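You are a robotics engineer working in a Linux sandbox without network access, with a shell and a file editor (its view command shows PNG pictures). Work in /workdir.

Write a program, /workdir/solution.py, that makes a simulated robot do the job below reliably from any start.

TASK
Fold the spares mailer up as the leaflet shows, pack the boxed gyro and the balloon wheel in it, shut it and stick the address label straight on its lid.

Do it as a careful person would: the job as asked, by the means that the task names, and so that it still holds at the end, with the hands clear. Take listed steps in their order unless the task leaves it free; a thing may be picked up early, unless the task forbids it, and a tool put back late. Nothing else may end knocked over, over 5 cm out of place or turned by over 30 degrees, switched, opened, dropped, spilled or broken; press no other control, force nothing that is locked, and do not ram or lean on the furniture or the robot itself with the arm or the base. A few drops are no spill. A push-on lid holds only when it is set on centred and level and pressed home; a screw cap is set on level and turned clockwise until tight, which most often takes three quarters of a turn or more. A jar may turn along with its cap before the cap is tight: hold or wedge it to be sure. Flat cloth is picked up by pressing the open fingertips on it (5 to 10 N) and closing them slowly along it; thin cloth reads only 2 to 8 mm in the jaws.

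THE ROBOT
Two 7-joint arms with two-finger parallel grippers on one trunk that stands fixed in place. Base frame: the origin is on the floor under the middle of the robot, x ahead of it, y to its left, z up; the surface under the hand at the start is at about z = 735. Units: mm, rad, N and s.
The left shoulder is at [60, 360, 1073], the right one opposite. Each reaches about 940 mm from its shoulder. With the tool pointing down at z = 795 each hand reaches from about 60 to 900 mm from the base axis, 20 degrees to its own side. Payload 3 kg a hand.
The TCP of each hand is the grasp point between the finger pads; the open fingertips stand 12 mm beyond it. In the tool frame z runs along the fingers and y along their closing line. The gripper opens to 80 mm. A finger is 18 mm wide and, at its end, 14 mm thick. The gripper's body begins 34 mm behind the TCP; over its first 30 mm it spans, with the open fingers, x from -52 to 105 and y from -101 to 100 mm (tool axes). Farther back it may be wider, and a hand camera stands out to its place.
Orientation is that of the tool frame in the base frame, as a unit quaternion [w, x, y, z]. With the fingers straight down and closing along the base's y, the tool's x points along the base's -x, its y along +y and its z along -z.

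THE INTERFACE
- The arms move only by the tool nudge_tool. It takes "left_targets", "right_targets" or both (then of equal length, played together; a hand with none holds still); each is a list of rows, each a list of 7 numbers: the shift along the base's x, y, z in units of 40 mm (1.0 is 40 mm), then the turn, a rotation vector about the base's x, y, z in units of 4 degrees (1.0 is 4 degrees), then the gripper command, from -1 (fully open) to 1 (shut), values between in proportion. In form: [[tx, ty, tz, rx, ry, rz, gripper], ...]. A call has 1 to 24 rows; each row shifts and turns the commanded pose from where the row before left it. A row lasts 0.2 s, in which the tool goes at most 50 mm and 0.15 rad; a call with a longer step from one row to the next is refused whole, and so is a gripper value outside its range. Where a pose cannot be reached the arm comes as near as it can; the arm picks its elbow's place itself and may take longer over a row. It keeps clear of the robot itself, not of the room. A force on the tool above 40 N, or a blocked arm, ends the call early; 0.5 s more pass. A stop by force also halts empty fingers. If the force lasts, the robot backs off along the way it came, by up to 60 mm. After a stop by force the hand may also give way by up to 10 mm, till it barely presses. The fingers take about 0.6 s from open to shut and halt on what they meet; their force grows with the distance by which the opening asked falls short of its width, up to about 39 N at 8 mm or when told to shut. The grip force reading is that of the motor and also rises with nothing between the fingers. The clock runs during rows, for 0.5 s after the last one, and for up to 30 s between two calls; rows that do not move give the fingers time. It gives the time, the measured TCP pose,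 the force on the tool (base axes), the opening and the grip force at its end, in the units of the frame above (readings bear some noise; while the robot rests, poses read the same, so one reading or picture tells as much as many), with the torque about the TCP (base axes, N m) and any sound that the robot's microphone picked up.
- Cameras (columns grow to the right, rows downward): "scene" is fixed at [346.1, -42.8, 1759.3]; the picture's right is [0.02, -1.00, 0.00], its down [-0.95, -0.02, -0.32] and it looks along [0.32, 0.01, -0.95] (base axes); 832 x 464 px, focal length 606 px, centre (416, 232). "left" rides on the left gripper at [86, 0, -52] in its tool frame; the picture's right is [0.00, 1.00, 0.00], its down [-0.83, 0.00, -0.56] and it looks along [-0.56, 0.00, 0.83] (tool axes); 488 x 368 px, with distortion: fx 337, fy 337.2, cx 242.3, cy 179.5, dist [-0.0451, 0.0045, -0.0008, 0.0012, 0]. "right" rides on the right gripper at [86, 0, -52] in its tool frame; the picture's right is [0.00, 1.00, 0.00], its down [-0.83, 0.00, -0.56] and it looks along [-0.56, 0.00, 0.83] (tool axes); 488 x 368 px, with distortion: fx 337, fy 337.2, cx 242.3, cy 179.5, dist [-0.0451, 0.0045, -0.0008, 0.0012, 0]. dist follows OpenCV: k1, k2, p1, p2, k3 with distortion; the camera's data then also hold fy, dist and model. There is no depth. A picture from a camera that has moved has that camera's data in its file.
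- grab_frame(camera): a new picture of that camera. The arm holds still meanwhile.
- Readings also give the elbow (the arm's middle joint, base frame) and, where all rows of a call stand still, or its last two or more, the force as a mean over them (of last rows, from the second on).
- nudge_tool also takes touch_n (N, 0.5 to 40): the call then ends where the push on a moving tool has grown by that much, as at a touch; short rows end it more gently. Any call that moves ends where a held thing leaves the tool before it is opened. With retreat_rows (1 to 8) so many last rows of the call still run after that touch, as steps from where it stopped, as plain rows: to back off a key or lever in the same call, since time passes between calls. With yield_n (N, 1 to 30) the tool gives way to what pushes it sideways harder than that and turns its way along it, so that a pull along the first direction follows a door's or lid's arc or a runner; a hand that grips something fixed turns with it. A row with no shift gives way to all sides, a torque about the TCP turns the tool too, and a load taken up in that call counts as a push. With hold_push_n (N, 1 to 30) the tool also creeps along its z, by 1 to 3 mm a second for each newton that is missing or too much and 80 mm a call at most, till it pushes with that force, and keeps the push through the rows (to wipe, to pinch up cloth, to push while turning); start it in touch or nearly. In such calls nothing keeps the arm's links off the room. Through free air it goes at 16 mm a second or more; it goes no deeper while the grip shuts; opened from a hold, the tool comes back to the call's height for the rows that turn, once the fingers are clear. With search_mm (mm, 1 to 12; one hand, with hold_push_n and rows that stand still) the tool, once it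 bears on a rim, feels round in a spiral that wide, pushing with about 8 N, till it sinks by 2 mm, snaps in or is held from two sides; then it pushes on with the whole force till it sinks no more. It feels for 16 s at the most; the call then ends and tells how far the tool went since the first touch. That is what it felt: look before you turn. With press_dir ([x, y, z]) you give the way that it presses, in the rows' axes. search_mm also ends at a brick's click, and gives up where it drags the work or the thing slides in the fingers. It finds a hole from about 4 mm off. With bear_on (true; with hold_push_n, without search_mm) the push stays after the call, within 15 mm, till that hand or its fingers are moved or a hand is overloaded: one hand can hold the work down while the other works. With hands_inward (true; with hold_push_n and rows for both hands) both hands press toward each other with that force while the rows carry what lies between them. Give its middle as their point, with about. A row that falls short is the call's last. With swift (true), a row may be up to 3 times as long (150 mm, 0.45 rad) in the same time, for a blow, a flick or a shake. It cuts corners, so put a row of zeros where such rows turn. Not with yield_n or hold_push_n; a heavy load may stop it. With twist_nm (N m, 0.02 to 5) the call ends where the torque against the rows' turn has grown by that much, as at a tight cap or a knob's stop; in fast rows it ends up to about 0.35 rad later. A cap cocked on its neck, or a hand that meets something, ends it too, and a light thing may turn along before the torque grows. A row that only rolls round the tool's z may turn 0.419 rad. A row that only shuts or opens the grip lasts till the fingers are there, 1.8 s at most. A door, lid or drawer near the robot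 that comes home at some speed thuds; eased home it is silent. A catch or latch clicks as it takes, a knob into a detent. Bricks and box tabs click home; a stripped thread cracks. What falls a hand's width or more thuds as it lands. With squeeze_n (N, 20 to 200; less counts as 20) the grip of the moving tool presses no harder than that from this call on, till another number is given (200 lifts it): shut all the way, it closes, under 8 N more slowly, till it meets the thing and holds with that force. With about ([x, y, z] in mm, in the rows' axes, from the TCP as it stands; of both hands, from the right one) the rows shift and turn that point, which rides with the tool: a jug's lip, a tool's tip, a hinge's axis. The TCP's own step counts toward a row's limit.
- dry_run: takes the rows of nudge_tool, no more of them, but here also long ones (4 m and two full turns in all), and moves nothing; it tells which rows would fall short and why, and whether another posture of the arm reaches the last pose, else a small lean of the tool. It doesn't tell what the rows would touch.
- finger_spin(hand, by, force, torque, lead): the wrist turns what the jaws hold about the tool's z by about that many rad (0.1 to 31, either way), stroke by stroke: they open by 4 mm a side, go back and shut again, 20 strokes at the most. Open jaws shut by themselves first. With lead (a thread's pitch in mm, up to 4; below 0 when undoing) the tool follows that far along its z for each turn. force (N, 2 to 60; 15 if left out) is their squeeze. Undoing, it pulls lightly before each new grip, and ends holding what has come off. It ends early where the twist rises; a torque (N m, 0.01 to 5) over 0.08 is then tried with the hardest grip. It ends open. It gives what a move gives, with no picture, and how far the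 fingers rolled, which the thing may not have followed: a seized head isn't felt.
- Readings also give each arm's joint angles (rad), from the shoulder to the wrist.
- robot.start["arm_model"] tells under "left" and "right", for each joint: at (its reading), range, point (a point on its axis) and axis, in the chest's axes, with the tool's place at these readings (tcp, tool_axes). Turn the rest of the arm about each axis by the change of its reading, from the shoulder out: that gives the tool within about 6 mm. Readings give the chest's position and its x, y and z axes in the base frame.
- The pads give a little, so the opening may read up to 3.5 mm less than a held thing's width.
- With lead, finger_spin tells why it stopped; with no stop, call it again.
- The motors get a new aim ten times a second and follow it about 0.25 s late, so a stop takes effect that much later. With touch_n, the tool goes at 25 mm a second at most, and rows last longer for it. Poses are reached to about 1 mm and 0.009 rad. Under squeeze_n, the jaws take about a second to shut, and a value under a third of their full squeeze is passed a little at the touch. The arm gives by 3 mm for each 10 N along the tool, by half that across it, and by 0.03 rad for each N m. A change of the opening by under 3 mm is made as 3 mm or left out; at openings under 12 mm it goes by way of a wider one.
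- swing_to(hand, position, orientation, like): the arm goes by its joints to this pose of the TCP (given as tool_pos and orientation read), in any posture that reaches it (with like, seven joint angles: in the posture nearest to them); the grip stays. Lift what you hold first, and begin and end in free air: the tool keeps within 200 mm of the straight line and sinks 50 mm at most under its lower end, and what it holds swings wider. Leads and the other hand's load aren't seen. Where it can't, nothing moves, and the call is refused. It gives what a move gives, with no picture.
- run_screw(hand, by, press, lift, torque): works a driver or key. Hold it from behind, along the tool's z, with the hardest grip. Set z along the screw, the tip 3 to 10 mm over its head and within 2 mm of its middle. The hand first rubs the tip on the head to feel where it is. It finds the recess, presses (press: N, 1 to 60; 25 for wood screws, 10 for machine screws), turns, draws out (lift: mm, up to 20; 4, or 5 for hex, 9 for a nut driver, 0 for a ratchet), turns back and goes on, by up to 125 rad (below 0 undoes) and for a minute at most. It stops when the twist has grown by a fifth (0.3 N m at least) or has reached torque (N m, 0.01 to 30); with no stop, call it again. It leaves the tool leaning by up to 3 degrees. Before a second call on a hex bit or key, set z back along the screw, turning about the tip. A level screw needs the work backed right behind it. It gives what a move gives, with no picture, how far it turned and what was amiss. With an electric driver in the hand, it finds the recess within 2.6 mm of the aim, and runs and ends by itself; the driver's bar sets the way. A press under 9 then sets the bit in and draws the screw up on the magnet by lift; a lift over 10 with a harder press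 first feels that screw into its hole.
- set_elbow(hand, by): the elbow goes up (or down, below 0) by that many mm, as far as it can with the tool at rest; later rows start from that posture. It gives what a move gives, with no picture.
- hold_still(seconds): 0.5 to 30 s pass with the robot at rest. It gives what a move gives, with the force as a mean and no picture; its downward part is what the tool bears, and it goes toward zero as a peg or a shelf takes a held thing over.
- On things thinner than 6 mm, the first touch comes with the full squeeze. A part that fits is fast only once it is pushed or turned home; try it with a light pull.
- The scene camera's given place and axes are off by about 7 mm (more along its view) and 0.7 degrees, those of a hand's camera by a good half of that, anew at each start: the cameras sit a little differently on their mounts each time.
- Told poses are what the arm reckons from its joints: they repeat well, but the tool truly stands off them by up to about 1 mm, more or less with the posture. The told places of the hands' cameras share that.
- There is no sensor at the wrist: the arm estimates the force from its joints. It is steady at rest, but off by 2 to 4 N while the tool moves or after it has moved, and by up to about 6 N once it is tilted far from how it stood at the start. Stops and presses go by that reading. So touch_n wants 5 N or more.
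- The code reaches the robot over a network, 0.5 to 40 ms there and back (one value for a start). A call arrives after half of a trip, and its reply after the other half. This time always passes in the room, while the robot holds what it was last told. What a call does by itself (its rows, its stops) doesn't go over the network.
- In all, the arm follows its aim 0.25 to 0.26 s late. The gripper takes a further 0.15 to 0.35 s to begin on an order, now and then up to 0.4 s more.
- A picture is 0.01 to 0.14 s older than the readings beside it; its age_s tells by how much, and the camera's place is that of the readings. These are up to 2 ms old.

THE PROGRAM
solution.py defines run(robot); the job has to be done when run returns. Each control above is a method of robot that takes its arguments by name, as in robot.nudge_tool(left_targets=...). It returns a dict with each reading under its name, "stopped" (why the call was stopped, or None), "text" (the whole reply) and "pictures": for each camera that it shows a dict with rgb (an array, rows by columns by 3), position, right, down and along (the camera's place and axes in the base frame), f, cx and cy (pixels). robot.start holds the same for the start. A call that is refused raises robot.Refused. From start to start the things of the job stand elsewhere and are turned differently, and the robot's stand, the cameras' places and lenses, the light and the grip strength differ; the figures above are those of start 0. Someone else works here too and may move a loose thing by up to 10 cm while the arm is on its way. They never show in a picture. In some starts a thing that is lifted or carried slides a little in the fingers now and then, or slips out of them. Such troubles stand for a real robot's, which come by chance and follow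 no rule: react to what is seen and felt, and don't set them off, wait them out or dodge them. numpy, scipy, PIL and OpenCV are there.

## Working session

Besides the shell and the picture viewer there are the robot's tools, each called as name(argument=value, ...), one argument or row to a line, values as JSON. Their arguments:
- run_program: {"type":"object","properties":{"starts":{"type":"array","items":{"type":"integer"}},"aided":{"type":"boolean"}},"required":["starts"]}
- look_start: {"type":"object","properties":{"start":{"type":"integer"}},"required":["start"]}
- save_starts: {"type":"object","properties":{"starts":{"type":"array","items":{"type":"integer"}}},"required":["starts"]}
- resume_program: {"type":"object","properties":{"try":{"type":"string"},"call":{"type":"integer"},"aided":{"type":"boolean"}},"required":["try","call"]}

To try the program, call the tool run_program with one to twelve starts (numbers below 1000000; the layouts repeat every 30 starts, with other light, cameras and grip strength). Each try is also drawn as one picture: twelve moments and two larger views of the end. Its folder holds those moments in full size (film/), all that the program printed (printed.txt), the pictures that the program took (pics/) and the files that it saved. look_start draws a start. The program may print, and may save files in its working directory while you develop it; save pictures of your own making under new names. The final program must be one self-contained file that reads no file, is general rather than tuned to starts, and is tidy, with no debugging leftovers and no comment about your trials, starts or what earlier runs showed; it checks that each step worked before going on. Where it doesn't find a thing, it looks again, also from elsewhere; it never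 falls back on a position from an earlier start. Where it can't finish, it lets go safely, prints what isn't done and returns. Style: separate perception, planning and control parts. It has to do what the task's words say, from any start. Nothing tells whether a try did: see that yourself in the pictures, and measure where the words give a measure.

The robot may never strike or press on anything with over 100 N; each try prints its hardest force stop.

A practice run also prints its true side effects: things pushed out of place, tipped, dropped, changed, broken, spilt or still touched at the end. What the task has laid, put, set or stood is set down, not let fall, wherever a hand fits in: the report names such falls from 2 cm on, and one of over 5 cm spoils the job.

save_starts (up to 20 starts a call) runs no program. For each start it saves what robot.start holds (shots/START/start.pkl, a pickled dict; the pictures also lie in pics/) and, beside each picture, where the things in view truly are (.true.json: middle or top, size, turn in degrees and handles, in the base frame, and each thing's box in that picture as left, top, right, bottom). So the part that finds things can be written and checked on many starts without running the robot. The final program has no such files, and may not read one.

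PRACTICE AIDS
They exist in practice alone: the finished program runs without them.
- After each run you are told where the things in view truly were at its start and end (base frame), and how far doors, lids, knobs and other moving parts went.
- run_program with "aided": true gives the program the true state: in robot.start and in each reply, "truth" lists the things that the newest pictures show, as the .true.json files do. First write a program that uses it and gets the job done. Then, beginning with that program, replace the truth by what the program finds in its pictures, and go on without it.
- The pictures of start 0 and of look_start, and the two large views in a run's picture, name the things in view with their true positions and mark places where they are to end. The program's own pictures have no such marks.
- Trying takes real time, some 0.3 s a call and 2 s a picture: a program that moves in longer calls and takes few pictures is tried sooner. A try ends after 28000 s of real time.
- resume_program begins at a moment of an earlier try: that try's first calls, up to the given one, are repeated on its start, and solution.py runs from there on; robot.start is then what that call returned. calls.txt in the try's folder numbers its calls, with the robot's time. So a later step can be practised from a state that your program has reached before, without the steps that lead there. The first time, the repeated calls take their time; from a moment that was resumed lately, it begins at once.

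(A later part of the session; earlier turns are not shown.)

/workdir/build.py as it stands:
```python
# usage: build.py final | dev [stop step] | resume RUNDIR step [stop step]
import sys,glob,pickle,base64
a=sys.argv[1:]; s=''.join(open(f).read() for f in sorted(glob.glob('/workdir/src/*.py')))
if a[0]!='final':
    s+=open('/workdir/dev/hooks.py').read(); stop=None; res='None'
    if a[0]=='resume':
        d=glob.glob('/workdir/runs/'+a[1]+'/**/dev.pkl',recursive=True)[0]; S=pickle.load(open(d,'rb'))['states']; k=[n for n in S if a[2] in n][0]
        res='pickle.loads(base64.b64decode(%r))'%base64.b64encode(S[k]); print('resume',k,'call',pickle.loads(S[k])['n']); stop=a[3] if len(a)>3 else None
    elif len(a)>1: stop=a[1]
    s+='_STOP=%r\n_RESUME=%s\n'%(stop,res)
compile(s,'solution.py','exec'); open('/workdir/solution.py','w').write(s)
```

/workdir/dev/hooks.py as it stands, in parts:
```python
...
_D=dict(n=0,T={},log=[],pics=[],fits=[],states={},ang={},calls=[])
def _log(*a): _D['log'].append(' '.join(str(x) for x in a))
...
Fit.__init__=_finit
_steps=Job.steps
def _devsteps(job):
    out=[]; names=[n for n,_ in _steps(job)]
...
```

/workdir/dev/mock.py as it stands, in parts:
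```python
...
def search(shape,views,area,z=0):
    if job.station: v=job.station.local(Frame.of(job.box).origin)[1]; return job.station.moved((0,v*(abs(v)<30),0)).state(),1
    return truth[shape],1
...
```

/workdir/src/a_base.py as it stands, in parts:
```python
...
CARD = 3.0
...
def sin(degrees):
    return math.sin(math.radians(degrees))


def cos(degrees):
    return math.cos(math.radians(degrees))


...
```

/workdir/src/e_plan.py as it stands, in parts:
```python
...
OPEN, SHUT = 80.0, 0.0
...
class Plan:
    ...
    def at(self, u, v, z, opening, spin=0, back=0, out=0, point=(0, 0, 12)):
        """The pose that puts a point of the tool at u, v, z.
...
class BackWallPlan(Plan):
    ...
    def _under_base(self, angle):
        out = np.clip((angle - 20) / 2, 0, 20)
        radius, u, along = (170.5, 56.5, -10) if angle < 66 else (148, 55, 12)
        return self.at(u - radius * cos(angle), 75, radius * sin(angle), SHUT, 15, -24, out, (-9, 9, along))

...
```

```bash
cd /workdir && python3 - <<'E'
p='src/e_plan.py'; s=open(p).read()
s=s.replace('''        out = np.clip((angle - 20) / 2, 0, 20)
''','''        v, out = np.interp(angle, (45, 90), (75, 84)), np.interp(angle, (20, 60, 100), (0, 20, 26))
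''')
s=s.replace("self.at(u - radius * cos(angle), 75, radius * sin(angle), SHUT, 15,","self.at(u - radius * cos(angle), v, radius * sin(angle), SHUT, 15,")
open(p,'w').write(s)
p='dev/hooks.py'; s=open(p).read()
s=s.replace('''_steps=Job.steps
''','''_find=find
def find(shape,views,area,z=0.0):
    st,sc=search(shape,views,area,z); r=_find(shape,views,area,z); t=_D['T'].get(shape.name)
    _log('   FIND',shape.name,[v.n for v in views],'score %.2f'%sc,'none' if r is None else '')
    if r is None and z==CARD and t and all(lo<c<hi for (lo,hi),c in zip(area,t['centre'])):
        _log('   MISSED IN BOX'); return dict(x=t['centre'][0],y=t['centre'][1],yaw=t['yaw']+90,z=z)
    return r
_fa=flap_angle
def flap_angle(state,flap,views):
    r=_fa(state,flap,views); _log('   FLAP',flap,r); return r
_steps=Job.steps
''')
open(p,'w').write(s)
E
python3 build.py dev
```

```text
(no output)
```

run_program(
  starts=[0,3,19,22],
  aided=true,
)

```text
start 0: the program ran to its end; ended at 505 s after 291 calls; force stops 1, the hardest at 40 N; side effects: none; picture: runs/063_start0/film.png
truly, at the start (base frame, mm): spares mailer middle [619.0, -6.0, 748.0], turned -90.0 degrees; boxed gyro middle [763.0, 316.0, 755.0], turned 56.0 degrees; spares mailer inside top [623.0, -6.0, 750.0], turned -90.0 degrees; balloon wheel middle [590.0, 272.0, 755.0], turned -167.0 degrees; address label middle [707.0, -350.0, 822.0], turned -90.0 degrees; spares mailer right front ear middle [535.0, -126.0, 748.0], turned to -0.0 degrees (shut 90.0, open 0.0); spares mailer right wall top middle [620.0, -166.0, 748.0], turned to -0.0 degrees (shut 90.0, open 0.0); spares mailer right outer wall middle [620.0, -134.0, 748.0], turned to 0.0 degrees (shut 90.0, open 0.0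); spares mailer right inner wall middle [620.0, -198.0, 748.0], turned to -0.0 degrees (shut 90.0, open 0.0); spares mailer right back ear middle [704.0, -125.0, 748.0], turned to 0.0 degrees (shut 90.0, open 0.0); spares mailer front wall middle [533.0, -7.0, 748.0], turned to 0.0 degrees (shut 90.0, open 0.0); spares mailer back wall middle [704.0, -5.0, 748.0], turned to -0.0 degrees (shut 90.0, open 0.0); spares mailer left inner wall middle [617.0, 186.0, 748.0], turned to -0.0 degrees (shut 90.0, open 0.0); black project board middle [702.0, -5.0, 741.0], turned -90.0 degrees; spares mailer left front ear middle [533.0, 113.0, 748.0], turned to -0.0 degrees (shut 90.0, open 0.0); spares mailer left wall top middle [617.0, 154.0, 748.0], turned to -0.0 degrees (shut 90.0, open 0.0)
truly, at the end (base frame, mm): spares mailer middle [597.0, -2.0, 748.0], turned -88.0 degrees; boxed gyro middle [599.0, -38.0, 758.0], turned -179.0 degrees; spares mailer inside top [601.0, -2.0, 750.0], turned -88.0 degrees; balloon wheel middle [597.0, 34.0, 758.0], turned -165.0 degrees; address label middle [708.0, -350.0, 822.0], turned -90.0 degrees; spares mailer tuck flap middle [602.0, -2.0, 918.0], turned to 64.7 degrees (shut 90.0, open 0.0); spares mailer left lid wing middle [616.0, 80.0, 856.0], turned to 103.4 degrees (shut 90.0, open 0.0); spares mailer lid middle [639.0, -1.0, 860.0], turned to 12.0 degrees (shut 90.0, open 0.0); spares mailer right lid wing middle [622.0, -85.0, 856.0], turned to 101.2 degrees (shut 90.0, open 0.0); spares mailer left inner wall middle [593.0, 117.0, 811.0], turned to 60.2 degrees (shut 90.0, open 0.0); spares mailer right wall top middle [600.0, -98.0, 807.0], turned to 87.5 degrees (shut 90.0, open 0.0); spares mailer left wall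 top middle [592.0, 139.0, 791.0], turned to 40.7 degrees (shut 90.0, open 0.0); spares mailer left front ear middle [562.0, 92.0, 776.0], turned to 89.4 degrees (shut 90.0, open 0.0); spares mailer left back ear middle [625.0, 93.0, 776.0], turned to 91.6 degrees (shut 90.0, open 0.0); spares mailer front wall middle [540.0, -4.0, 777.0], turned to 89.8 degrees (shut 90.0, open 0.0); spares mailer right inner wall middle [600.0, -94.0, 778.0], turned to 91.7 degrees (shut 90.0, open 0.0)
truly, parts that move: spares mailer right front ear turns from 90 (shut) to 0 (open) degrees: -0 at the start, -0 to 162.4 on the way, 89.5 at the end; spares mailer right wall top turns from 90 (shut) to 0 (open) degrees: -0 at the start, -0 to 89.7 on the way, 87.5 at the end; spares mailer right outer wall turns from 90 (shut) to 0 (open) degrees: 0 at the start, -0.1 to 90.6 on the way, 89.5 at the end; spares mailer right inner wall turns from 90 (shut) to 0 (open) degrees: -0 at the start, -0 to 136.2 on the way, 91.7 at the end; spares mailer right back ear turns from 90 (shut) to 0 (open) degrees: 0 at the start, -31.7 to 159.2 on the way, 89.5 at the end; spares mailer front wall turns from 90 (shut) to 0 (open) degrees: 0 at the start, -0.9 to 91.8 on the way, 89.8 at the end; spares mailer back wall turns from 90 (shut) to 0 (open) degrees: -0 at the start, -0.1 to 154.8 on the way, 91.3 at the end; spares mailer left inner wall turns from 90 (shut) to 0 (open) degrees: -0 at the start, -0 to 110.6 on the way, 60.2 at the end
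Stopped while shutting the lid: stopped in row 4 (left hand): the force on the tool passed its limit at 40 N (the readings are from after the stop).
Not done: shutting the lid, peeling the label, sticking the label on

start 3: the program ran to its end; ended at 50 s after 36 calls; force stops 0; side effects: none; picture: runs/063_start3/film.png
truly, at the start (base frame, mm): spares mailer middle [567.0, -144.0, 748.0], turned -91.0 degrees; boxed gyro middle [694.0, 160.0, 755.0], turned -83.0 degrees; spares mailer inside top [571.0, -144.0, 750.0], turned -91.0 degrees; balloon wheel middle [554.0, 188.0, 755.0], turned -4.0 degrees; address label middle [648.0, -490.0, 822.0], turned -91.0 degrees; spares mailer right front ear middle [481.0, -263.0, 748.0], turned to -0.0 degrees (shut 90.0, open 0.0); spares mailer right outer wall middle [565.0, -271.0, 748.0], turned to 0.0 degrees (shut 90.0, open 0.0); spares mailer right wall top middle [565.0, -304.0, 748.0], turned to -0.0 degrees (shut 90.0, open 0.0); spares mailer front wall middle [481.0, -143.0, 748.0], turned to 0.0 degrees (shut 90.0, open 0.0); spares mailer right inner wall middle [564.0, -335.0, 748.0], turned to -0.0 degrees (shut 90.0, open 0.0); spares mailer left inner wall middle [569.0, 48.0, 748.0], turned to -0.0 degrees (shut 90.0, open 0.0); spares mailer left wall top middle [569.0, 16.0, 748.0], turned to -0.0 degrees (shut 90.0, open 0.0); spares mailer right back ear middle [649.0, -265.0, 748.0], turned to 0.0 degrees (shut 90.0, open 0.0); spares mailer left front ear middle [484.0, -23.0, 748.0], turned to -0.0 degrees (shut 90.0, open 0.0); spares mailer left outer wall middle [568.0, -16.0, 748.0], turned to 0.0 degrees (shut 90.0, open 0.0); spares mailer back wall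 middle [652.0, -145.0, 748.0], turned to -0.0 degrees (shut 90.0, open 0.0)
truly, at the end (base frame, mm): spares mailer middle [531.0, -143.0, 748.0], turned -91.0 degrees; boxed gyro middle [694.0, 160.0, 755.0], turned -83.0 degrees; spares mailer inside top [535.0, -143.0, 750.0], turned -91.0 degrees; balloon wheel middle [554.0, 188.0, 755.0], turned -4.0 degrees; address label middle [648.0, -490.0, 822.0], turned -91.0 degrees; spares mailer back wall middle [616.0, -145.0, 748.0], turned to -0.0 degrees (shut 90.0, open 0.0); spares mailer left back ear middle [617.0, -25.0, 749.0], turned to 0.0 degrees (shut 90.0, open 0.0); black project board middle [650.0, -145.0, 741.0], turned -91.0 degrees; spares mailer left lid wing middle [703.0, -38.0, 748.0], turned to 0.0 degrees (shut 90.0, open 0.0); spares mailer lid middle [700.0, -146.0, 748.0], turned to 0.0 degrees (shut 90.0, open 0.0); spares mailer left outer wall middle [533.0, -16.0, 748.0], turned to 0.0 degrees (shut 90.0, open 0.0); spares mailer left wall top middle [533.0, 17.0, 748.0], turned to -0.1 degrees (shut 90.0, open 0.0); spares mailer tuck flap middle [780.0, -147.0, 748.0], turned to -0.0 degrees (shut 90.0, open 0.0); spares mailer left inner wall middle [534.0, 48.0, 748.0], turned to 0.1 degrees (shut 90.0, open 0.0); spares mailer right back ear middle [613.0, -264.0, 748.0], turned to 0.0 degrees (shut 90.0, open 0.0); spares mailer right lid wing middle [699.0, -254.0, 748.0], turned to 0.0 degrees (shut 90.0, open 0.0)
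truly, parts that move: spares mailer right front ear turns from 90 (shut) to 0 (open) degrees: -0 at the start, -0 to -0 on the way, 0 at the end; spares mailer right outer wall turns from 90 (shut) to 0 (open) degrees: 0 at the start, 0 to 0 on the way, 0 at the end; spares mailer right wall top turns from 90 (shut) to 0 (open) degrees: -0 at the start, -0.1 to -0 on the way, -0.1 at the end; spares mailer front wall turns from 90 (shut) to 0 (open) degrees: 0 at the start, 0 to 0 on the way, -0 at the end; spares mailer right inner wall turns from 90 (shut) to 0 (open) degrees: -0 at the start, -0 to 0.1 on the way, 0.1 at the end; spares mailer left inner wall turns from 90 (shut) to 0 (open) degrees: -0 at the start, -0 to 0.1 on the way, 0.1 at the end; spares mailer left wall top turns from 90 (shut) to 0 (open) degrees: -0 at the start, -0.1 to -0 on the way, -0.1 at the end; spares mailer right back ear turns from 90 (shut) to 0 (open) degrees: 0 at the start, 0 to 0 on the way, 0 at the end
Stopped while raising the back wall: the right hand fell short of its pose.
Not done: raising the back wall, creasing the back wall, raising the front wall, taking it in the left hand, folding the right ears, locking the right wall, taking it in the right hand, folding the left ears, locking the left wall, letting go of the tray, packing the gyro, packing the wheel, creasing the wings, shutting the lid, peeling the label, sticking the label on
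The left hand could not be lifted clear: the left hand fell short of its pose.

start 19: the program ran to its end; ended at 137 s after 76 calls; force stops 1, the hardest at 40 N; side effects: none; picture: runs/063_start19/film.png
truly, at the start (base frame, mm): spares mailer middle [565.0, 96.0, 748.0], turned -90.0 degrees; boxed gyro middle [705.0, 483.0, 755.0], turned 29.0 degrees; spares mailer inside top [569.0, 96.0, 750.0], turned -90.0 degrees; balloon wheel middle [533.0, 445.0, 755.0], turned 42.0 degrees; address label middle [650.0, -250.0, 822.0], turned -90.0 degrees; spares mailer right inner wall middle [564.0, -96.0, 748.0], turned to -0.0 degrees (shut 90.0, open 0.0); spares mailer right wall top middle [564.0, -64.0, 748.0], turned to -0.0 degrees (shut 90.0, open 0.0); spares mailer right outer wall middle [565.0, -32.0, 748.0], turned to 0.0 degrees (shut 90.0, open 0.0); spares mailer right front ear middle [480.0, -24.0, 748.0], turned to -0.0 degrees (shut 90.0, open 0.0); spares mailer right back ear middle [649.0, -24.0, 748.0], turned to 0.0 degrees (shut 90.0, open 0.0); label feeder middle [688.0, -250.0, 784.0], turned -90.0 degrees; spares mailer right lid wing middle [735.0, -13.0, 748.0], turned to 0.0 degrees (shut 90.0, open 0.0); spares mailer left inner wall middle [566.0, 287.0, 748.0], turned to -0.0 degrees (shut 90.0, open 0.0); spares mailer front wall middle [480.0, 96.0, 748.0], turned to 0.0 degrees (shut 90.0, open 0.0); spares mailer back wall middle [651.0, 95.0, 748.0], turned to -0.0 degrees (shut 90.0, open 0.0); black project board middle [648.0, 95.0, 741.0], turned -90.0 degrees
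truly, at the end (base frame, mm): spares mailer middle [552.0, 96.0, 748.0], turned -82.0 degrees; boxed gyro middle [705.0, 483.0, 755.0], turned 29.0 degrees; spares mailer inside top [556.0, 97.0, 750.0], turned -82.0 degrees; balloon wheel middle [533.0, 445.0, 755.0], turned 42.0 degrees; address label middle [650.0, -250.0, 822.0], turned -90.0 degrees; spares mailer left lid wing middle [624.0, 216.0, 856.0], turned to 1.4 degrees (shut 90.0, open 0.0); spares mailer tuck flap middle [678.0, 114.0, 925.0], turned to -1.3 degrees (shut 90.0, open 0.0); spares mailer lid middle [639.0, 109.0, 855.0], turned to -23.7 degrees (shut 90.0, open 0.0); spares mailer right lid wing middle [655.0, 1.0, 855.0], turned to 0.0 degrees (shut 90.0, open 0.0); spares mailer right front ear middle [496.0, -32.0, 770.0], turned to 1.0 degrees (shut 90.0, open 0.0); spares mailer front wall middle [479.0, 86.0, 771.0], turned to 51.2 degrees (shut 90.0, open 0.0); spares mailer left front ear middle [463.0, 205.0, 770.0], turned to 0.4 degrees (shut 90.0, open 0.0); spares mailer left back ear middle [605.0, 222.0, 775.0], turned to -25.9 degrees (shut 90.0, open 0.0); spares mailer back wall middle [611.0, 105.0, 778.0], turned to 85.1 degrees (shut 90.0, open 0.0); spares mailer left outer wall middle [535.0, 223.0, 748.0], turned to -0.0 degrees (shut 90.0, open 0.0); spares mailer left wall top middle [530.0, 255.0, 749.0], turned to 0.6 degrees (shut 90.0, open 0.0)
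truly, parts that move: spares mailer right inner wall turns from 90 (shut) to 0 (open) degrees: -0 at the start, -0 to -0 on the way, 0 at the end; spares mailer right wall top turns from 90 (shut) to 0 (open) degrees: -0 at the start, -0.1 to -0 on the way, -0.1 at the end; spares mailer right outer wall turns from 90 (shut) to 0 (open) degrees: 0 at the start, -0.3 to 0.1 on the way, 0 at the end; spares mailer right front ear turns from 90 (shut) to 0 (open) degrees: -0 at the start, -0 to 1.1 on the way, 1 at the end; spares mailer right back ear turns from 90 (shut) to 0 (open) degrees: 0 at the start, -34.2 to 0.1 on the way, -34.1 at the end; spares mailer right lid wing turns from 90 (shut) to 0 (open) degrees: 0 at the start, 0 to 0 on the way, 0 at the end; spares mailer left inner wall turns from 90 (shut) to 0 (open) degrees: -0 at the start, -0 to 0.1 on the way, 0.1 at the end; spares mailer front wall turns from 90 (shut) to 0 (open) degrees: 0 at the start, -2.3 to 91.1 on the way, 51.2 at the end
Stopped while raising the front wall: stopped in row 1 (left hand): the force on the tool passed its limit at 40 N (the readings are from after the stop).
Not done: raising the front wall, taking it in the left hand, folding the right ears, locking the right wall, taking it in the right hand, folding the left ears, locking the left wall, letting go of the tray, packing the gyro, packing the wheel, creasing the wings, shutting the lid, peeling the label, sticking the label on

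start 22: the program ran to its end; ended at 182 s after 109 calls; force stops 1, the hardest at 49 N; side effects: none; picture: runs/063_start22/film.png
truly, at the start (base frame, mm): spares mailer middle [576.0, -51.0, 748.0], turned -94.0 degrees; boxed gyro middle [706.0, 244.0, 755.0], turned -164.0 degrees; spares mailer inside top [580.0, -51.0, 750.0], turned -94.0 degrees; balloon wheel middle [593.0, 257.0, 755.0], turned -117.0 degrees; address label middle [652.0, -355.0, 822.0], turned -89.0 degrees; spares mailer left inner wall middle [589.0, 141.0, 748.0], turned to -0.0 degrees (shut 90.0, open 0.0); spares mailer left wall top middle [587.0, 109.0, 748.0], turned to -0.0 degrees (shut 90.0, open 0.0); label feeder middle [690.0, -354.0, 784.0], turned -89.0 degrees; spares mailer left outer wall middle [584.0, 77.0, 748.0], turned to 0.0 degrees (shut 90.0, open 0.0); spares mailer right inner wall middle [563.0, -242.0, 748.0], turned to -0.0 degrees (shut 90.0, open 0.0); spares mailer right back ear middle [652.0, -176.0, 748.0], turned to 0.0 degrees (shut 90.0, open 0.0); spares mailer right wall top middle [565.0, -210.0, 748.0], turned to -0.0 degrees (shut 90.0, open 0.0); spares mailer left back ear middle [668.0, 63.0, 748.0], turned to 0.0 degrees (shut 90.0, open 0.0); spares mailer right outer wall middle [567.0, -178.0, 748.0], turned to 0.0 degrees (shut 90.0, open 0.0); spares mailer left front ear middle [500.0, 75.0, 748.0], turned to -0.0 degrees (shut 90.0, open 0.0); spares mailer right lid wing middle [738.0, -170.0, 748.0], turned to 0.0 degrees (shut 90.0, open 0.0)
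truly, at the end (base frame, mm): spares mailer middle [543.0, 15.0, 748.0], turned -102.0 degrees; boxed gyro middle [706.0, 244.0, 755.0], turned -164.0 degrees; spares mailer inside top [547.0, 14.0, 750.0], turned -102.0 degrees; balloon wheel middle [593.0, 257.0, 755.0], turned -117.0 degrees; address label middle [652.0, -355.0, 822.0], turned -89.0 degrees; spares mailer right lid wing middle [601.0, -107.0, 857.0], turned to 0.1 degrees (shut 90.0, open 0.0); spares mailer tuck flap middle [657.0, -8.0, 929.0], turned to -1.3 degrees (shut 90.0, open 0.0); spares mailer lid middle [623.0, -1.0, 856.0], turned to -23.7 degrees (shut 90.0, open 0.0); spares mailer front wall middle [471.0, 30.0, 771.0], turned to 52.9 degrees (shut 90.0, open 0.0); spares mailer right back ear middle [560.0, -104.0, 777.0], turned to 42.8 degrees (shut 90.0, open 0.0); spares mailer left lid wing middle [648.0, 104.0, 855.0], turned to -11.4 degrees (shut 90.0, open 0.0); spares mailer left front ear middle [495.0, 147.0, 771.0], turned to 0.0 degrees (shut 90.0, open 0.0); spares mailer right inner wall middle [505.0, -173.0, 749.0], turned to 0.1 degrees (shut 90.0, open 0.0); spares mailer right wall top middle [511.0, -142.0, 749.0], turned to 0.2 degrees (shut 90.0, open 0.0); spares mailer right outer wall middle [518.0, -110.0, 749.0], turned to 0.1 degrees (shut 90.0, open 0.0); spares mailer right front ear middle [447.0, -88.0, 771.0], turned to 0.0 degrees (shut 90.0, open 0.0)
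truly, parts that move: spares mailer left inner wall turns from 90 (shut) to 0 (open) degrees: -0 at the start, -0 to 0.1 on the way, 0.1 at the end; spares mailer left wall top turns from 90 (shut) to 0 (open) degrees: -0 at the start, -0.1 to 0.4 on the way, 0.4 at the end; spares mailer left outer wall turns from 90 (shut) to 0 (open) degrees: 0 at the start, 0 to 0.2 on the way, 0 at the end; spares mailer right inner wall turns from 90 (shut) to 0 (open) degrees: -0 at the start, -0 to 0.1 on the way, 0.1 at the end; spares mailer right back ear turns from 90 (shut) to 0 (open) degrees: 0 at the start, -32.5 to 81.7 on the way, 42.8 at the end; spares mailer right wall top turns from 90 (shut) to 0 (open) degrees: -0 at the start, -0 to 0.2 on the way, 0.2 at the end; spares mailer left back ear turns from 90 (shut) to 0 (open) degrees: 0 at the start, -58.4 to 1.5 on the way, -25.4 at the end; spares mailer right outer wall turns from 90 (shut) to 0 (open) degrees: 0 at the start, 0 to 0.1 on the way, 0.1 at the end
Stopped while folding the right ears: stopped in row 7 (right hand): the force on the tool passed its limit at 49 N (the readings are from after the stop).
Not done: folding the right ears, locking the right wall, taking it in the right hand, folding the left ears, locking the left wall, letting go of the tray, packing the gyro, packing the wheel, creasing the wings, shutting the lid, peeling the label, sticking the label on
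```

```bash
cd /workdir; echo == 3; sed -n '/== raising the back/,$p' runs/063_start3/log.txt | cut -c1-420; echo == 19;  sed -n '/== raising the front/,$p' runs/063_start19/log.txt | cut -c1-200; echo == 22; sed -n '/== raising the front/,$p' runs/063_start22/log.txt | cut -c1-200
```

```text
== 3
== raising the back wall after call 29
30 t35 raise_back_wall:2 r 531,-143,748 y-1 t0   | l[0,-3,1] w80 r[0,0,-1] w80 s-0  
31 t40 raise_back_wall:2 r 531,-143,748 y-1 t0   | l[1,-2,-1] w80 r[-1,-1,-1] w80 s39  
32 t41 raise_back_wall:3 r 531,-143,748 y-1 t0   | l[0,-2,0] w80 r[0,-1,0] w80 s59  
33 t46 raise_back_wall:5 lr 531,-143,748 y-1 t0   | l[0,0,0] w0 s28 r[0,0,0] w0 s-2 q6=0.10  
34 t47 give_up:4 l 531,-143,748 y-1 t0   | l[1,0,0] w20 s28 r[0,0,0] w0 q6=0.10  
35 t48 give_up:4 r 531,-143,748 y-1 t0   | l[1,0,0] w20 r[0,0,0] w20 s-2 q6=0.10  
36 t50 give_up:5 r 531,-143,748 y-1 t0   | l[1,0,-1] w20 r[-1,1,-1] w20 s30  
END {} [([353.9, 240.1, 1148.2], [0.251, 1.121, 0.555, 1.068, -0.129, 1.292, -2.426]), ([14.8, -543.0, 1339.0], [-2.096, 0.796, 2.449, 2.927, -1.028, 0.777, 0.927])]
== 19
== raising the front wall after call 64
65 t118 raise_front_wall:4 lr 539,95,748 y4 t0   | l[1,-1,-2] w80 s14 r[-2,-2,-2] w44 s56  
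66 t120 raise_front_wall:5 l 539,95,748 y4 t0   | l[-6,2,24] w80 s15 r[-2,-2,-2] w44  
67 t121 raise_front_wall:7 r 539,95,748 y4 t0   | l[-6,3,24] w80 r[0,-1,0] w44 s57  
68 t124 raise_front_wall:7 r 543,95,748 y5 t0 F=64  | l[0,0,21] w80 r[-6,-2,-1] w44 s56  
69 t125 raise_front_wall:7 r 543,95,748 y5 t0 F=62  | l[0,-1,22] w80 r[-4,-2,0] w44 s65  
70 t126 raise_front_wall:8 l 543,95,748 y5 t0   | l[2,-2,14] w80 s15 r[-4,-2,-1] w44  
71 t127 raise_front_wall:9 r 538,93,748 y4 t0 B=87 F=91  | l[0,-1,-1] w80 r[0,0,2] w3 s65  STOP stopped in row 1 (left hand): the force on the tool passed its limit at 40 N (the readings are from afte
72 t129 raise_front_wall:9 l 537,93,748 y4 t0   | l[-2,0,13] w80 s14 r[0,0,3] w3  
73 t129 give_up:4 l 537,93,748 y4 t0   | l[-2,-1,13] w80 s14 r[0,0,2] w3  
74 t133 give_up:5 l 537,93,749 y5 t0   | l[1,-1,0] w80 s-4 r[-1,0,2] w3  
75 t134 give_up:4 r 552,97,752 y8 t3 F=53  | l[1,-1,0] w80 r[-1,0,0] w23 s65  
76 t137 give_up:5 r 552,96,748 y8 t0 B=85 F=51  | l[-1,0,0] w80 r[0,-1,-2] w23 s64  
END {'F': 51.2, 'B': 85.1, 'LBe': -25.9, 'lid': -23.9, 'RBe': -34.2} [([112.2, 316.8, 1393.1], [-0.476, -0.089, 0.845, 2.339, 0.086, 0.86, 0.595]), ([338.1, -430.0, 1230.0], [-0.538, 1.056, 1.597, 1.9
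== 22
== raising the front wall after call 71
72 t126 raise_front_wall:4 lr 537,-31,748 y6 t0   | l[0,0,-1] w79 s11 r[1,1,1] w44 s55  
73 t128 raise_front_wall:5 l 537,-31,748 y6 t0   | l[-5,4,13] w79 s11 r[1,1,1] w44  
74 t129 raise_front_wall:6 l 537,-31,748 y6 t0   | l[-6,3,20] w79 s10 r[1,1,1] w44  
75 t130 raise_front_wall:7 r 537,-31,748 y6 t0   | l[-6,3,20] w79 r[1,1,0] w44 s56  
76 t133 raise_front_wall:7 r 540,-31,748 y7 t0 F=66  | l[-1,1,18] w79 r[-5,1,0] w44 s54  
77 t135 raise_front_wall:7 r 540,-31,748 y7 t0 F=63  | l[-1,1,18] w79 r[-4,0,0] w44 s61  
78 t135 raise_front_wall:8 l 540,-31,748 y7 t0   | l[0,1,16] w79 s10 r[-4,0,-1] w44  
79 t137 raise_front_wall:9 r 539,-32,748 y7 t0 F=90  | l[-1,0,16] w79 r[2,2,0] w3 s61  
80 t140 raise_front_wall:11 l 537,-33,748 y6 t0 B=87  | l[-1,-1,-1] w79 s6 r[0,0,2] w3  
81 t141 raise_front_wall:13 r 527,-12,748 y1 t0   | l[-1,0,0] w79 r[0,-1,2] w3 s60  
82 t142 raise_front_wall:13 r 527,-12,748 y1 t0   | l[-1,0,0] w79 r[0,-3,7] w3 s60  
83 t143 raise_front_wall:13 r 527,-12,748 y1 t0   | l[-1,-1,0] w79 r[-1,-4,13] w3 s60  
== taking it in the left hand after call 83
84 t145 hold_for_right_side:1 l 527,-12,748 y1 t0   | l[0,-2,0] w40 s16 r[1,-2,12] w3  
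85 t147 hold_for_right_side:1 l 528,-13,748 y0 t0 B=86  | l[-1,-2,0] w3 s16 r[2,-2,12] w3  
86 t148 hold_for_right_side:1 r 529,-13,749 y1 t0   | l[0,-1,1] w3 r[0,0,0] w40 s60  
87 t149 hold_for_right_side:1 r 529,-13,749 y1 t0   | l[-1,0,1] w3 r[0,2,-1] w80 s60  
88 t150 hold_for_right_side:2 l 529,-12,749 y1 t0   | l[-1,-1,0] w3 s16 r[0,2,-1] w80  
89 t151 hold_for_right_side:2 l 530,-12,748 y1 t0   | l[-3,2,7] w3 s16 r[0,2,-1] w80  
90 t152 hold_for_right_side:2 l 530,-13,748 y1 t0   | l[-2,2,12] w3 s16 r[0,2,-1] w80  
91 t153 hold_for_right_side:2 l 530,-13,748 y1 t0   | l[-4,2,14] w3 s16 r[0,2,-1] w80  
== folding the right ears after call 91
92 t154 fold_ears:2 r 530,-13,748 y1 t0   | l[-4,1,15] w3 r[1,1,0] w80 s62  
93 t155 fold_ears:2 w 530,-13,748 y1 t0   | l[-5,2,16] w3 r[1,1,0] w80  
95 t156 fold_ears:2 r 530,-13,748 y1 t0   | l[-2,0,14] w3 r[0,1,0] w80 s52  
96 t158 fold_ears:2 w 530,-13,748 y1 t0   | l[-2,1,14] w3 r[0,1,0] w80  
   FIT mailer [94, 97] err [ 1.1  0.1 -0.5] sup 0.86 n236 x=531.1(0.2) y=-12.9(0.2) yaw=0.5(0.1) lid=-29.4(1.2) back=87.7(0.5)
98 t159 fold_ears:7 r 530,-13,748 y1 t0   | l[-2,0,14] w3 r[-1,1,0] w80 s60  
99 t162 fold_ears:8 r 530,-13,748 y1 t0   | l[-3,0,15] w3 r[0,-1,-1] w80 s74  
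100 t164 fold_ears:8 r 529,-13,748 y0 t0 RBe=47  | l[-4,4,16] w3 r[4,0,-1] w50 s76  
101 t167 fold_ears:8 r 530,-13,749 y1 t0 RBe=14  | l[-2,-1,14] w3 r[1,2,-2] w80 s53  
102 t168 fold_ears:9 r 530,-13,749 y1 t0   | l[-2,-1,14] w3 r[1,1,-1] w80 s60  
103 t170 fold_ears:12 r 530,-13,749 y1 t0   | l[-2,0,15] w3 r[0,0,0] w80 s57  
104 t173 fold_ears:12 r 528,-10,749 y0 t0 RBe=82  | l[-1,0,0] w3 r[0,-1,0] w80 s59  STOP stopped in row 7 (right hand): the force on the tool passed its limit at 49 N (the readings are from after the
105 t174 fold_ears:12 l 529,-9,748 y0 t0   | l[0,3,16] w3 s16 r[0,0,0] w80  
106 t176 give_up:4 l 544,3,748 y-8 t0 B=90 F=56 RBe=67  | l[0,0,0] w22 s16 r[0,0,0] w80  
107 t178 give_up:5 l 543,13,748 y-11 t0 F=53 RBe=50  | l[-1,-1,0] w22 s-2 r[0,0,0] w77  
108 t180 give_up:4 r 543,14,748 y-11 t0   | l[-1,-1,0] w22 r[0,0,0] w80 s59  
109 t182 give_up:5 r 543,15,748 y-12 t0 RBe=43  | l[-1,-1,0] w22 r[1,0,-1] w80 s57  
END {'B': 89.5, 'F': 52.9, 'lid': -22.6, 'Lw': -11.2, 'LBe': -25.2, 'RBe': 42.8} [([116.9, 309.1, 1391.1], [-0.325, -0.037, 0.932, 2.292, 0.066, 0.909, -0.997]), ([224.8, -567.1, 1264.0], [-1.21, 0.96
```

```bash
cd /workdir && sed -n '/== locking the left/,$p' runs/063_start0/log.txt | cut -c1-210
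```

```text
== locking the left wall after call 165
166 t302 lock_side_wall:2 l 682,-84,748 y0 t0   | l[0,0,0] w80 s23 r[-2,-1,12] w2  
167 t304 lock_side_wall:3 l 682,-84,748 y0 t0   | l[0,0,1] w0 s19 r[-2,-2,12] w2  
168 t306 lock_side_wall:3 l 682,-84,748 y0 t0   | l[0,4,1] w0 s18 r[-2,-1,12] w2  
169 t311 lock_side_wall:3 l 683,-85,748 y0 t0 Li=20 Lo=11 Lt=43  | l[1,2,1] w0 s33 r[-2,-3,12] w2  
170 t314 lock_side_wall:3 l 683,-85,748 y0 t0 Li=13 Lo=58 Lt=31  | l[1,1,2] w0 s33 r[-2,-2,12] w2  
171 t316 lock_side_wall:3 l 683,-85,748 y0 t0 Lo=72  | l[0,1,1] w80 s32 r[-2,-2,11] w2  
172 t319 lock_side_wall:6 l 683,-85,748 y0 t0 Li=18 Lo=90 Lt=75  | l[1,0,4] w55 s34 r[-1,-2,11] w2  
173 t321 lock_side_wall:6 l 683,-85,749 y0 t0 Li=50 Lt=98  | l[-1,-1,3] w31 s24 r[-1,0,0] w2  STOP stopped in row 6 (left hand): the held thing left the tool; the commanded pose is now the measured one
174 t322 lock_side_wall:6 r 682,-85,748 y0 t0   | l[-2,0,2] w31 r[2,-1,7] w2 s66  
175 t323 lock_side_wall:6 l 681,-84,749 y0 t0   | l[0,-3,1] w31 s23 r[2,0,7] w2  
176 t325 lock_side_wall:6 l 680,-83,749 y0 t0 LBe=92 LFe=92 Li=62  | l[0,-1,3] w22 s20 r[0,1,2] w2  STOP stopped in row 3 (left hand): the held thing left the tool; the commanded pose is now the measured one
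177 t326 lock_side_wall:6 r 680,-83,748 y0 t0   | l[0,-1,2] w22 r[1,2,7] w2 s66  
178 t327 lock_side_wall:6 l 680,-83,748 y0 t0   | l[0,-3,3] w22 s20 r[1,1,7] w2  
179 t328 lock_side_wall:6 l 680,-84,748 y0 t0 LBe=90 LFe=90 Li=111 Lt=69  | l[2,-1,6] w9 s20 r[1,0,7] w2  
180 t330 lock_side_wall:7 l 680,-84,748 y0 t0 Li=86 Lo=88 Lt=73  | l[0,-1,0] w36 s26 r[-1,-1,7] w2  
181 t336 lock_side_wall:7 l 679,-80,748 y1 t0 Li=94 Lt=76 Rt=88  | l[-2,-12,10] w37 s16 r[2,6,6] w2  
182 t337 lock_side_wall:7 l 679,-79,748 y1 t0 Li=104 Lt=70  | l[-1,-14,10] w37 s14 r[2,9,6] w2  
183 t339 lock_side_wall:7 l 679,-79,748 y1 t0   | l[-9,-4,24] w36 s17 r[3,8,5] w2  
184 t341 lock_side_wall:7 l 680,-82,748 y1 t0   | l[-1,0,2] w60 s19 r[-1,0,7] w2  
185 t343 lock_side_wall:9 l 680,-83,748 y0 t0   | l[0,0,0] w80 s19 r[-2,-1,7] w2  
186 t344 lock_side_wall:9 w 680,-83,748 y0 t0   | l[0,0,0] w80 r[-2,-1,7] w2  
   FIT mailer [187] err [0.9 2.7 0.1] sup 0.96 n76 x=680.9(0.2) y=-80.3(0.3) yaw=0.1(0.2) left outer=91.2(1.0)
   FIT mailer [187] err [0.8 2.6 0.2] sup 0.95 n76 x=680.8(0.2) y=-80.4(0.3) yaw=0.2(0.2)
== letting go of the tray after call 187
188 t346 leave_tray:1 l 680,-83,748 y0 t0   | l[-1,0,0] w80 s17 r[-2,-1,7] w2  
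189 t349 leave_tray:1 l 680,-83,748 y0 t0   | l[0,-1,1] w80 s-4 r[-2,-1,7] w2  
190 t352 leave_tray:2 r 585,0,749 y0 t1   | l[0,0,1] w80 r[-1,-1,0] w2 s66  
191 t353 leave_tray:2 r 586,1,749 y0 t0   | l[0,0,1] w80 r[-1,-1,1] w2 s66  
192 t354 leave_tray:2 r 586,1,748 y0 t0   | l[0,0,1] w80 r[-2,-2,7] w2 s66  
193 t355 leave_tray:2 r 586,1,748 y0 t0   | l[0,0,1] w80 r[-4,-4,15] w2 s66  
194 t356 leave_tray:3 r 586,1,748 y0 t0   | l[0,0,1] w80 r[-1,0,0] w40 s66  
195 t358 leave_tray:3 r 586,1,748 y0 t0   | l[0,0,1] w80 r[-1,0,0] w80 s66  
196 t360 leave_tray:4 lr 586,1,748 y0 t0   | l[1,-2,0] w80 s-2 r[-1,0,1] w80 s60  
197 t360 leave_tray:4 w 586,1,748 y0 t0   | l[0,-1,0] w80 r[-1,0,2] w80  
200 t362 leave_tray:4 lr 586,1,748 y0 t0   | l[0,0,1] w80 s-1 r[-1,0,1] w80 s67  
201 t364 leave_tray:4 w 586,1,748 y0 t0   | l[0,0,1] w80 r[-1,0,1] w80  
   FIT mailer [198, 199, 202, 203] err [ 1.  -0.2  0.3] sup 0.69 n292 x=587.0(0.1) y=0.8(0.2) yaw=0.3(0.1) lid=-22.2(0.5)
== packing the gyro after call 203
204 t368 pack:6 l 586,1,748 y0 t0   | l[0,-1,-1] w80 s-5 r[0,0,0] w80  
205 t368 pack:6 w 586,1,748 y0 t0   | l[0,0,0] w80 r[-1,0,0] w80  
   FIT boxed gyro [206] err [ 1.1  1.7 -0.2] sup 0.79 n68 x=764.1(0.3) y=317.7(0.4) yaw=-34.2(0.6)
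   FIND boxed gyro [206] score 0.72 
207 t373 pack:6 l 586,1,748 y0 t0   | l[0,0,0] w80 s-1 r[0,0,-1] w80  
208 t374 pack:6 w 586,1,748 y0 t0   | l[0,0,1] w80 r[-1,0,-1] w80  
209 t375 pack:6 w 586,1,748 y0 t0   | l[0,0,1] w80 r[0,0,-1] w80  
   FIT boxed gyro [210] err [ 2.3  1.3 -0.4] sup 0.66 n68 x=765.3(0.3) y=317.3(0.3) yaw=-34.4(0.6)
   FIND boxed gyro [210] score 0.61 
211 t378 pack:7 l 586,1,748 y0 t0   | l[-1,-1,1] w80 s-1 r[0,-1,0] w80  
212 t380 pack:8 l 586,1,748 y0 t0   gyro[764, 316, 756, 146, 0] | l[-1,-1,1] w44 s-1 r[0,-1,0] w80  
213 t381 pack:9 w 586,1,748 y0 t0   | l[-1,-1,1] w44 r[0,-1,0] w80  
214 t386 pack:13 l 586,1,748 y0 t0 Li=103  gyro[585, 132, 829, -90, 0] | l[0,0,0] w44 s-12 r[-1,0,1] w80  
215 t388 pack:13 l 586,1,748 y0 t0   gyro[591, -36, 786, -90, 0] | l[1,0,2] w44 s-15 r[-1,0,1] w80  
216 t390 pack:14 l 586,1,748 y0 t0   gyro[590, -35, 767, -90, 0] | l[0,0,1] w44 s-16 r[-2,-1,0] w80  
217 t391 pack:17 l 586,1,748 y0 t0   gyro[590, -35, 758, -90, 0] | l[1,-1,1] w54 s-15 r[-2,-1,0] w80  
218 t392 pack:18 l 586,1,748 y0 t0   | l[0,1,0] w54 s-14 r[-2,-1,1] w80  
219 t394 pack:19 l 586,1,748 y0 t0   | l[0,0,0] w80 s-11 r[-1,0,1] w80  
220 t395 pack:19 w 586,1,748 y0 t0   | l[0,0,0] w80 r[-1,0,1] w80  
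   FIT boxed gyro [221] err [-0.5  2.   0.6] sup 0.60 n68 x=589.5(0.5) y=-33.0(0.2) yaw=-89.4(0.6)
   FIND boxed gyro [221] score 0.58 
== packing the wheel after call 221
222 t397 pack:6 l 586,1,748 y0 t0   | l[0,-2,0] w80 s-12 r[-2,0,0] w80  
223 t398 pack:6 w 586,1,748 y0 t0   | l[0,-1,-1] w80 r[-2,0,0] w80  
   FIT balloon wheel [224] err [ 0.9  2.3 77. ] sup 1.00 n48 x=590.9(0.2) y=274.3(0.2) yaw=0.0(0.1)
   FIND balloon wheel [224] score 0.90 
225 t400 pack:6 l 586,1,748 y0 t0   | l[0,-1,2] w80 s-13 r[-1,-1,0] w80  
226 t401 pack:6 w 586,1,748 y0 t0   | l[0,-1,1] w80 r[-1,-1,1] w80  
227 t402 pack:6 w 586,1,748 y0 t0   | l[0,-1,1] w80 r[-1,-1,1] w80  
   FIT balloon wheel [228] err [-0.1  2.  77. ] sup 1.00 n29 x=589.9(0.4) y=274.0(0.3) yaw=0.0(0.1)
   FIND balloon wheel [228] score 0.89 
229 t404 pack:7 l 586,1,748 y0 t0   | l[0,0,0] w80 s-13 r[-1,-1,1] w80  
230 t406 pack:8 l 586,1,748 y0 t0 Li=79 Lo=86 Lt=62 wheel[590, 273, 756, -77, 1] | l[0,0,1] w49 s-13 r[-1,-1,1] w80  
231 t407 pack:9 w 586,1,748 y0 t0 Li=59 Lo=51 Lt=55  | l[0,0,1] w49 r[-1,-1,1] w80  
232 t410 pack:13 l 586,1,748 y0 t0 Lo=45 Lt=57 wheel[588, 38, 787, -77, 1] | l[0,1,2] w49 s-15 r[0,0,1] w80  
233 t412 pack:14 l 586,1,748 y0 t0 Li=64 Lo=41 Lt=60 wheel[589, 38, 767, -76, 1] | l[0,-1,1] w49 s-15 r[0,0,1] w80  
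234 t413 pack:17 l 585,3,748 y0 t0 Lo=37  gyro[590, -33, 758, 270, 0] wheel[589, 39, 758, -76, 0] | l[0,-1,1] w62 s-15 r[0,0,1] w80  
235 t415 pack:18 l 585,3,748 y0 t0 Li=59 Lo=40 Lt=57  | l[-1,0,0] w62 s-14 r[0,-1,0] w80  
236 t416 pack:19 l 585,3,748 y0 t0   | l[-1,-1,0] w80 s-12 r[-1,0,0] w80  
237 t416 pack:19 w 585,3,748 y0 t0   | l[-1,0,0] w80 r[-1,0,0] w80  
   FIT balloon wheel [238] err [ 0.6  1.3 76. ] sup 1.00 n43 x=589.6(0.3) y=40.3(0.2) yaw=0.0(0.1)
   FIND balloon wheel [238] score 0.91 
== creasing the wings after call 238
239 t420 crease_wings:2 lr 585,3,748 y0 t0   | l[-1,0,1] w80 s-4 r[-2,0,1] w80 s67  
240 t420 crease_wings:2 w 585,3,748 y0 t0   | l[0,0,0] w80 r[-1,0,1] w80  
   FIT mailer [241, 242] err [ 2.5 -0.1 -0.4] sup 0.54 n140 x=587.5(0.3) y=2.9(0.2) yaw=-0.4(0.2) lid=-21.2(0.5)
243 t422 crease_wings:5 r 585,3,748 y0 t0   | l[0,0,1] w80 r[0,-1,0] w80 s37  
244 t425 crease_wings:6 lr 585,3,748 y0 t0   | l[0,1,-1] w66 s-7 r[0,0,1] w80 s44  
245 t426 crease_wings:7 r 585,3,748 y0 t0   | l[0,1,-1] w66 r[-1,0,1] w80 s43  
246 t428 crease_wings:7 r 594,3,748 y0 t0 lid=-19 T=17  gyro[598, -34, 758, 270, 0] wheel[597, 39, 758, -77, 0] | l[0,1,-1] w66 r[-1,0,2] w2 s44  
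247 t429 crease_wings:7 r 584,2,750 y0 t1 lid=-11 T=8  gyro[587, -34, 760, 270, 1] wheel[586, 38, 760, -77, 1] | l[0,0,-1] w66 r[-1,0,0] w2 s43  
248 t431 crease_wings:8 l 584,2,750 y0 t1   | l[1,1,1] w66 s-5 r[-1,0,0] w2  
249 t434 crease_wings:8 l 573,-2,750 y0 t1 B=89 Lw=94 Lo=47 T=12  gyro[576, -38, 761, 270, 1] wheel[575, 34, 760, -76, 1] | l[1,3,1] w66 s-1 r[-2,-3,1] w2  
250 t436 crease_wings:8 l 588,1,749 y-1 t1 B=90 Lw=161 Lo=49 lid=-6 T=6  gyro[589, -35, 760, 269, 1] wheel[589, 37, 759, -77, 1] | l[0,3,1] w21 s0 r[0,-2,1] w2  
251 t437 crease_wings:8 l 590,1,749 y0 t0 Lw=172  gyro[591, -35, 760, 270, 0] wheel[591, 37, 759, -77, 0] | l[-1,3,0] w6 s0 r[1,-1,1] w2  
252 t438 crease_wings:10 r 592,-1,749 y2 t0   gyro[595, -36, 759, -88, 0] wheel[592, 36, 759, -75, 0] | l[1,1,0] w5 r[-2,0,0] w60 s42  
253 t439 crease_wings:11 l 592,-1,749 y2 t0   | l[0,2,12] w5 s0 r[-2,0,0] w60  
254 t441 crease_wings:12 r 593,-1,749 y2 t0   gyro[596, -36, 759, -88, 0] | l[-1,4,11] w5 r[-1,1,-1] w66 s50  
255 t442 crease_wings:12 r 593,-1,748 y2 t0   gyro[596, -36, 758, -88, 0] wheel[592, 36, 758, -75, 0] | l[0,2,11] w5 r[-1,0,2] w66 s70  
256 t444 crease_wings:13 r 593,-1,748 y2 t0  wheel[592, 35, 758, -75, 0] | l[1,0,10] w5 r[-2,1,2] w66 s23  
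257 t445 crease_wings:14 r 593,-1,748 y2 t0   | l[1,1,10] w5 r[-2,0,2] w66 s24  
258 t448 crease_wings:14 r 591,0,748 y2 t0 Rw=101  gyro[594, -36, 758, -89, 0] wheel[591, 36, 758, -75, 0] | l[1,3,12] w5 r[-2,-2,1] w66 s34  
259 t450 crease_wings:14 r 592,0,748 y2 t0 Rw=153  | l[1,2,10] w5 r[-1,-2,2] w19 s37  
260 t451 crease_wings:14 r 589,2,749 y0 t0 Rw=172  gyro[590, -34, 759, 269, 0] wheel[590, 38, 759, -77, 0] | l[-1,3,12] w6 r[0,-3,1] w6 s37  
261 t456 crease_wings:15 w 589,2,749 y0 t0   | l[0,3,12] w6 r[0,-3,1] w6  
262 t459 crease_wings:16 r 591,1,748 y1 t0 Rw=101  gyro[593, -35, 758, -89, 0] wheel[591, 37, 758, -76, 0] | l[1,3,10] w5 r[-1,1,1] w66 s34  
263 t460 crease_wings:16 r 591,1,748 y1 t0   | l[2,2,11] w5 r[-2,1,2] w66 s32  
264 t461 crease_wings:17 w 591,1,748 y1 t0   | l[2,2,11] w5 r[-1,1,2] w66  
266 t464 crease_wings:18 r 591,1,748 y1 t0   | l[2,2,12] w5 r[-1,0,1] w66 s80  
267 t466 crease_wings:19 r 591,0,748 y1 t0   | l[2,3,10] w5 r[0,-1,0] w70 s41  
268 t467 crease_wings:20 r 591,0,749 y1 t0   gyro[593, -35, 759, -89, 0] wheel[591, 37, 759, -76, 0] | l[0,3,11] w5 r[0,0,0] w70 s58  
269 t468 crease_wings:21 r 591,0,748 y1 t0   gyro[593, -35, 758, -89, 0] wheel[591, 37, 758, -76, 0] | l[0,3,12] w5 r[0,0,2] w70 s58  
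270 t472 crease_wings:21 r 591,0,749 y1 t0 T=106  gyro[593, -35, 759, -89, 0] wheel[591, 37, 759, -76, 0] | l[-1,3,11] w5 r[0,-2,6] w70 s57  
271 t473 crease_wings:21 r 593,-1,748 y2 t0 T=108  gyro[596, -36, 758, -88, 0] wheel[592, 36, 758, -75, 0] | l[-3,2,12] w5 r[4,0,4] w37 s56  
272 t476 crease_wings:22 l 593,-1,748 y2 t0 Lw=105 Lo=43 lid=-4  | l[2,1,1] w66 s-1 r[-1,-1,3] w37  
273 t476 crease_wings:22 l 593,-1,748 y2 t0  wheel[593, 36, 758, -75, 0] | l[1,-1,0] w66 s-2 r[-1,-2,4] w37  
274 t477 crease_wings:23 w 593,0,748 y2 t0   | l[2,1,1] w66 r[-1,0,3] w37  
== shutting the lid after call 275
276 t481 shut_lid:2 l 594,0,748 y2 t0   | l[0,0,1] w80 s-4 r[-1,0,3] w37  
277 t482 shut_lid:2 w 594,0,748 y2 t0   | l[0,0,1] w80 r[-1,1,3] w37  
279 t484 shut_lid:2 l 594,0,748 y2 t0   | l[0,0,1] w80 s-4 r[-1,1,2] w37  
280 t485 shut_lid:2 w 594,0,748 y2 t0   | l[0,0,1] w80 r[-1,0,3] w37  
   FIT mailer [278, 281] err [ 0.9 -1.9 -0.2] sup 0.38 n138 x=594.9(0.2) y=-1.9(0.8) yaw=1.8(0.2) lid=-3.3(2.7)
282 t488 shut_lid:4 l 594,0,748 y2 t0   | l[1,1,0] w70 s-2 r[-1,0,3] w37  
283 t491 shut_lid:4 l 594,-1,748 y2 t0 Li=55 Lo=41 Lt=68 wheel[594, 36, 758, -75, 0] | l[-6,6,23] w70 s-2 r[-1,-1,2] w37  
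284 t492 shut_lid:5 r 594,-1,748 y2 t0 lid=3  gyro[597, -37, 758, -88, 0] wheel[594, 35, 758, -75, 0] | l[-5,6,23] w70 r[-1,3,2] w37 s55  
285 t494 shut_lid:5 r 593,-2,748 y1 t0 LBe=95 LFe=96 Li=103 Lw=113 Lo=47 Lt=20 lid=17  gyro[595, -37, 758, -89, 0] wheel[593, 35, 758, -76, 0] | l[-5,6,25] w70 r[8,0,14] w38 s52  
286 t495 shut_lid:5 r 596,-2,748 y2 t0 Li=73 Lw=110 Lo=42 Lt=51 lid=28  gyro[599, -38, 758, -89, 0] wheel[596, 34, 758, -75, 0] | l[0,1,4] w70 r[-2,-2,5] w38 s48  STOP stopped in row 4 (left hand): the force on
287 t497 shut_lid:5 l 596,-2,748 y2 t0 LBe=92 LFe=92 Li=62 Lw=105 Lo=40 Lt=62  | l[-1,2,28] w70 s-2 r[0,-1,2] w38  
288 t499 give_up:4 l 597,-3,748 y2 t0 LFe=89 Li=68 Lt=56 label[708, -350, 822, 0, 0] | l[0,1,1] w80 s-2 r[-1,-2,3] w38  
289 t502 give_up:5 l 597,-2,748 y2 t0 Li=60 Lw=103  | l[-1,1,0] w80 s-1 r[-1,-2,3] w38  
290 t503 give_up:4 r 597,-2,748 y2 t0 lid=30 T=101  | l[-1,0,0] w80 r[-1,-1,3] w58 s48  
291 t505 give_up:5 r 597,-2,748 y2 t0 Lt=41 lid=12 T=65 wheel[597, 34, 758, -75, 0] | l[1,1,-1] w80 r[-1,-2,0] w58 s47  
END {'B': 90.4, 'lid': 12.0, 'F': 91.2, 'LBe': 92.5, 'RBe': 90.1, 'RFe': 90.1, 'Ri': 90.8, 'Ro': 90.5, 'Rt': 88.1, 'LFe': 89.4, 'Li': 60.2, 'Lo': 39.7, 'Lt': 40.7, 'T': 64.7, 'Lw': 103.4, 'Rw': 101.3} [([180.1,
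```

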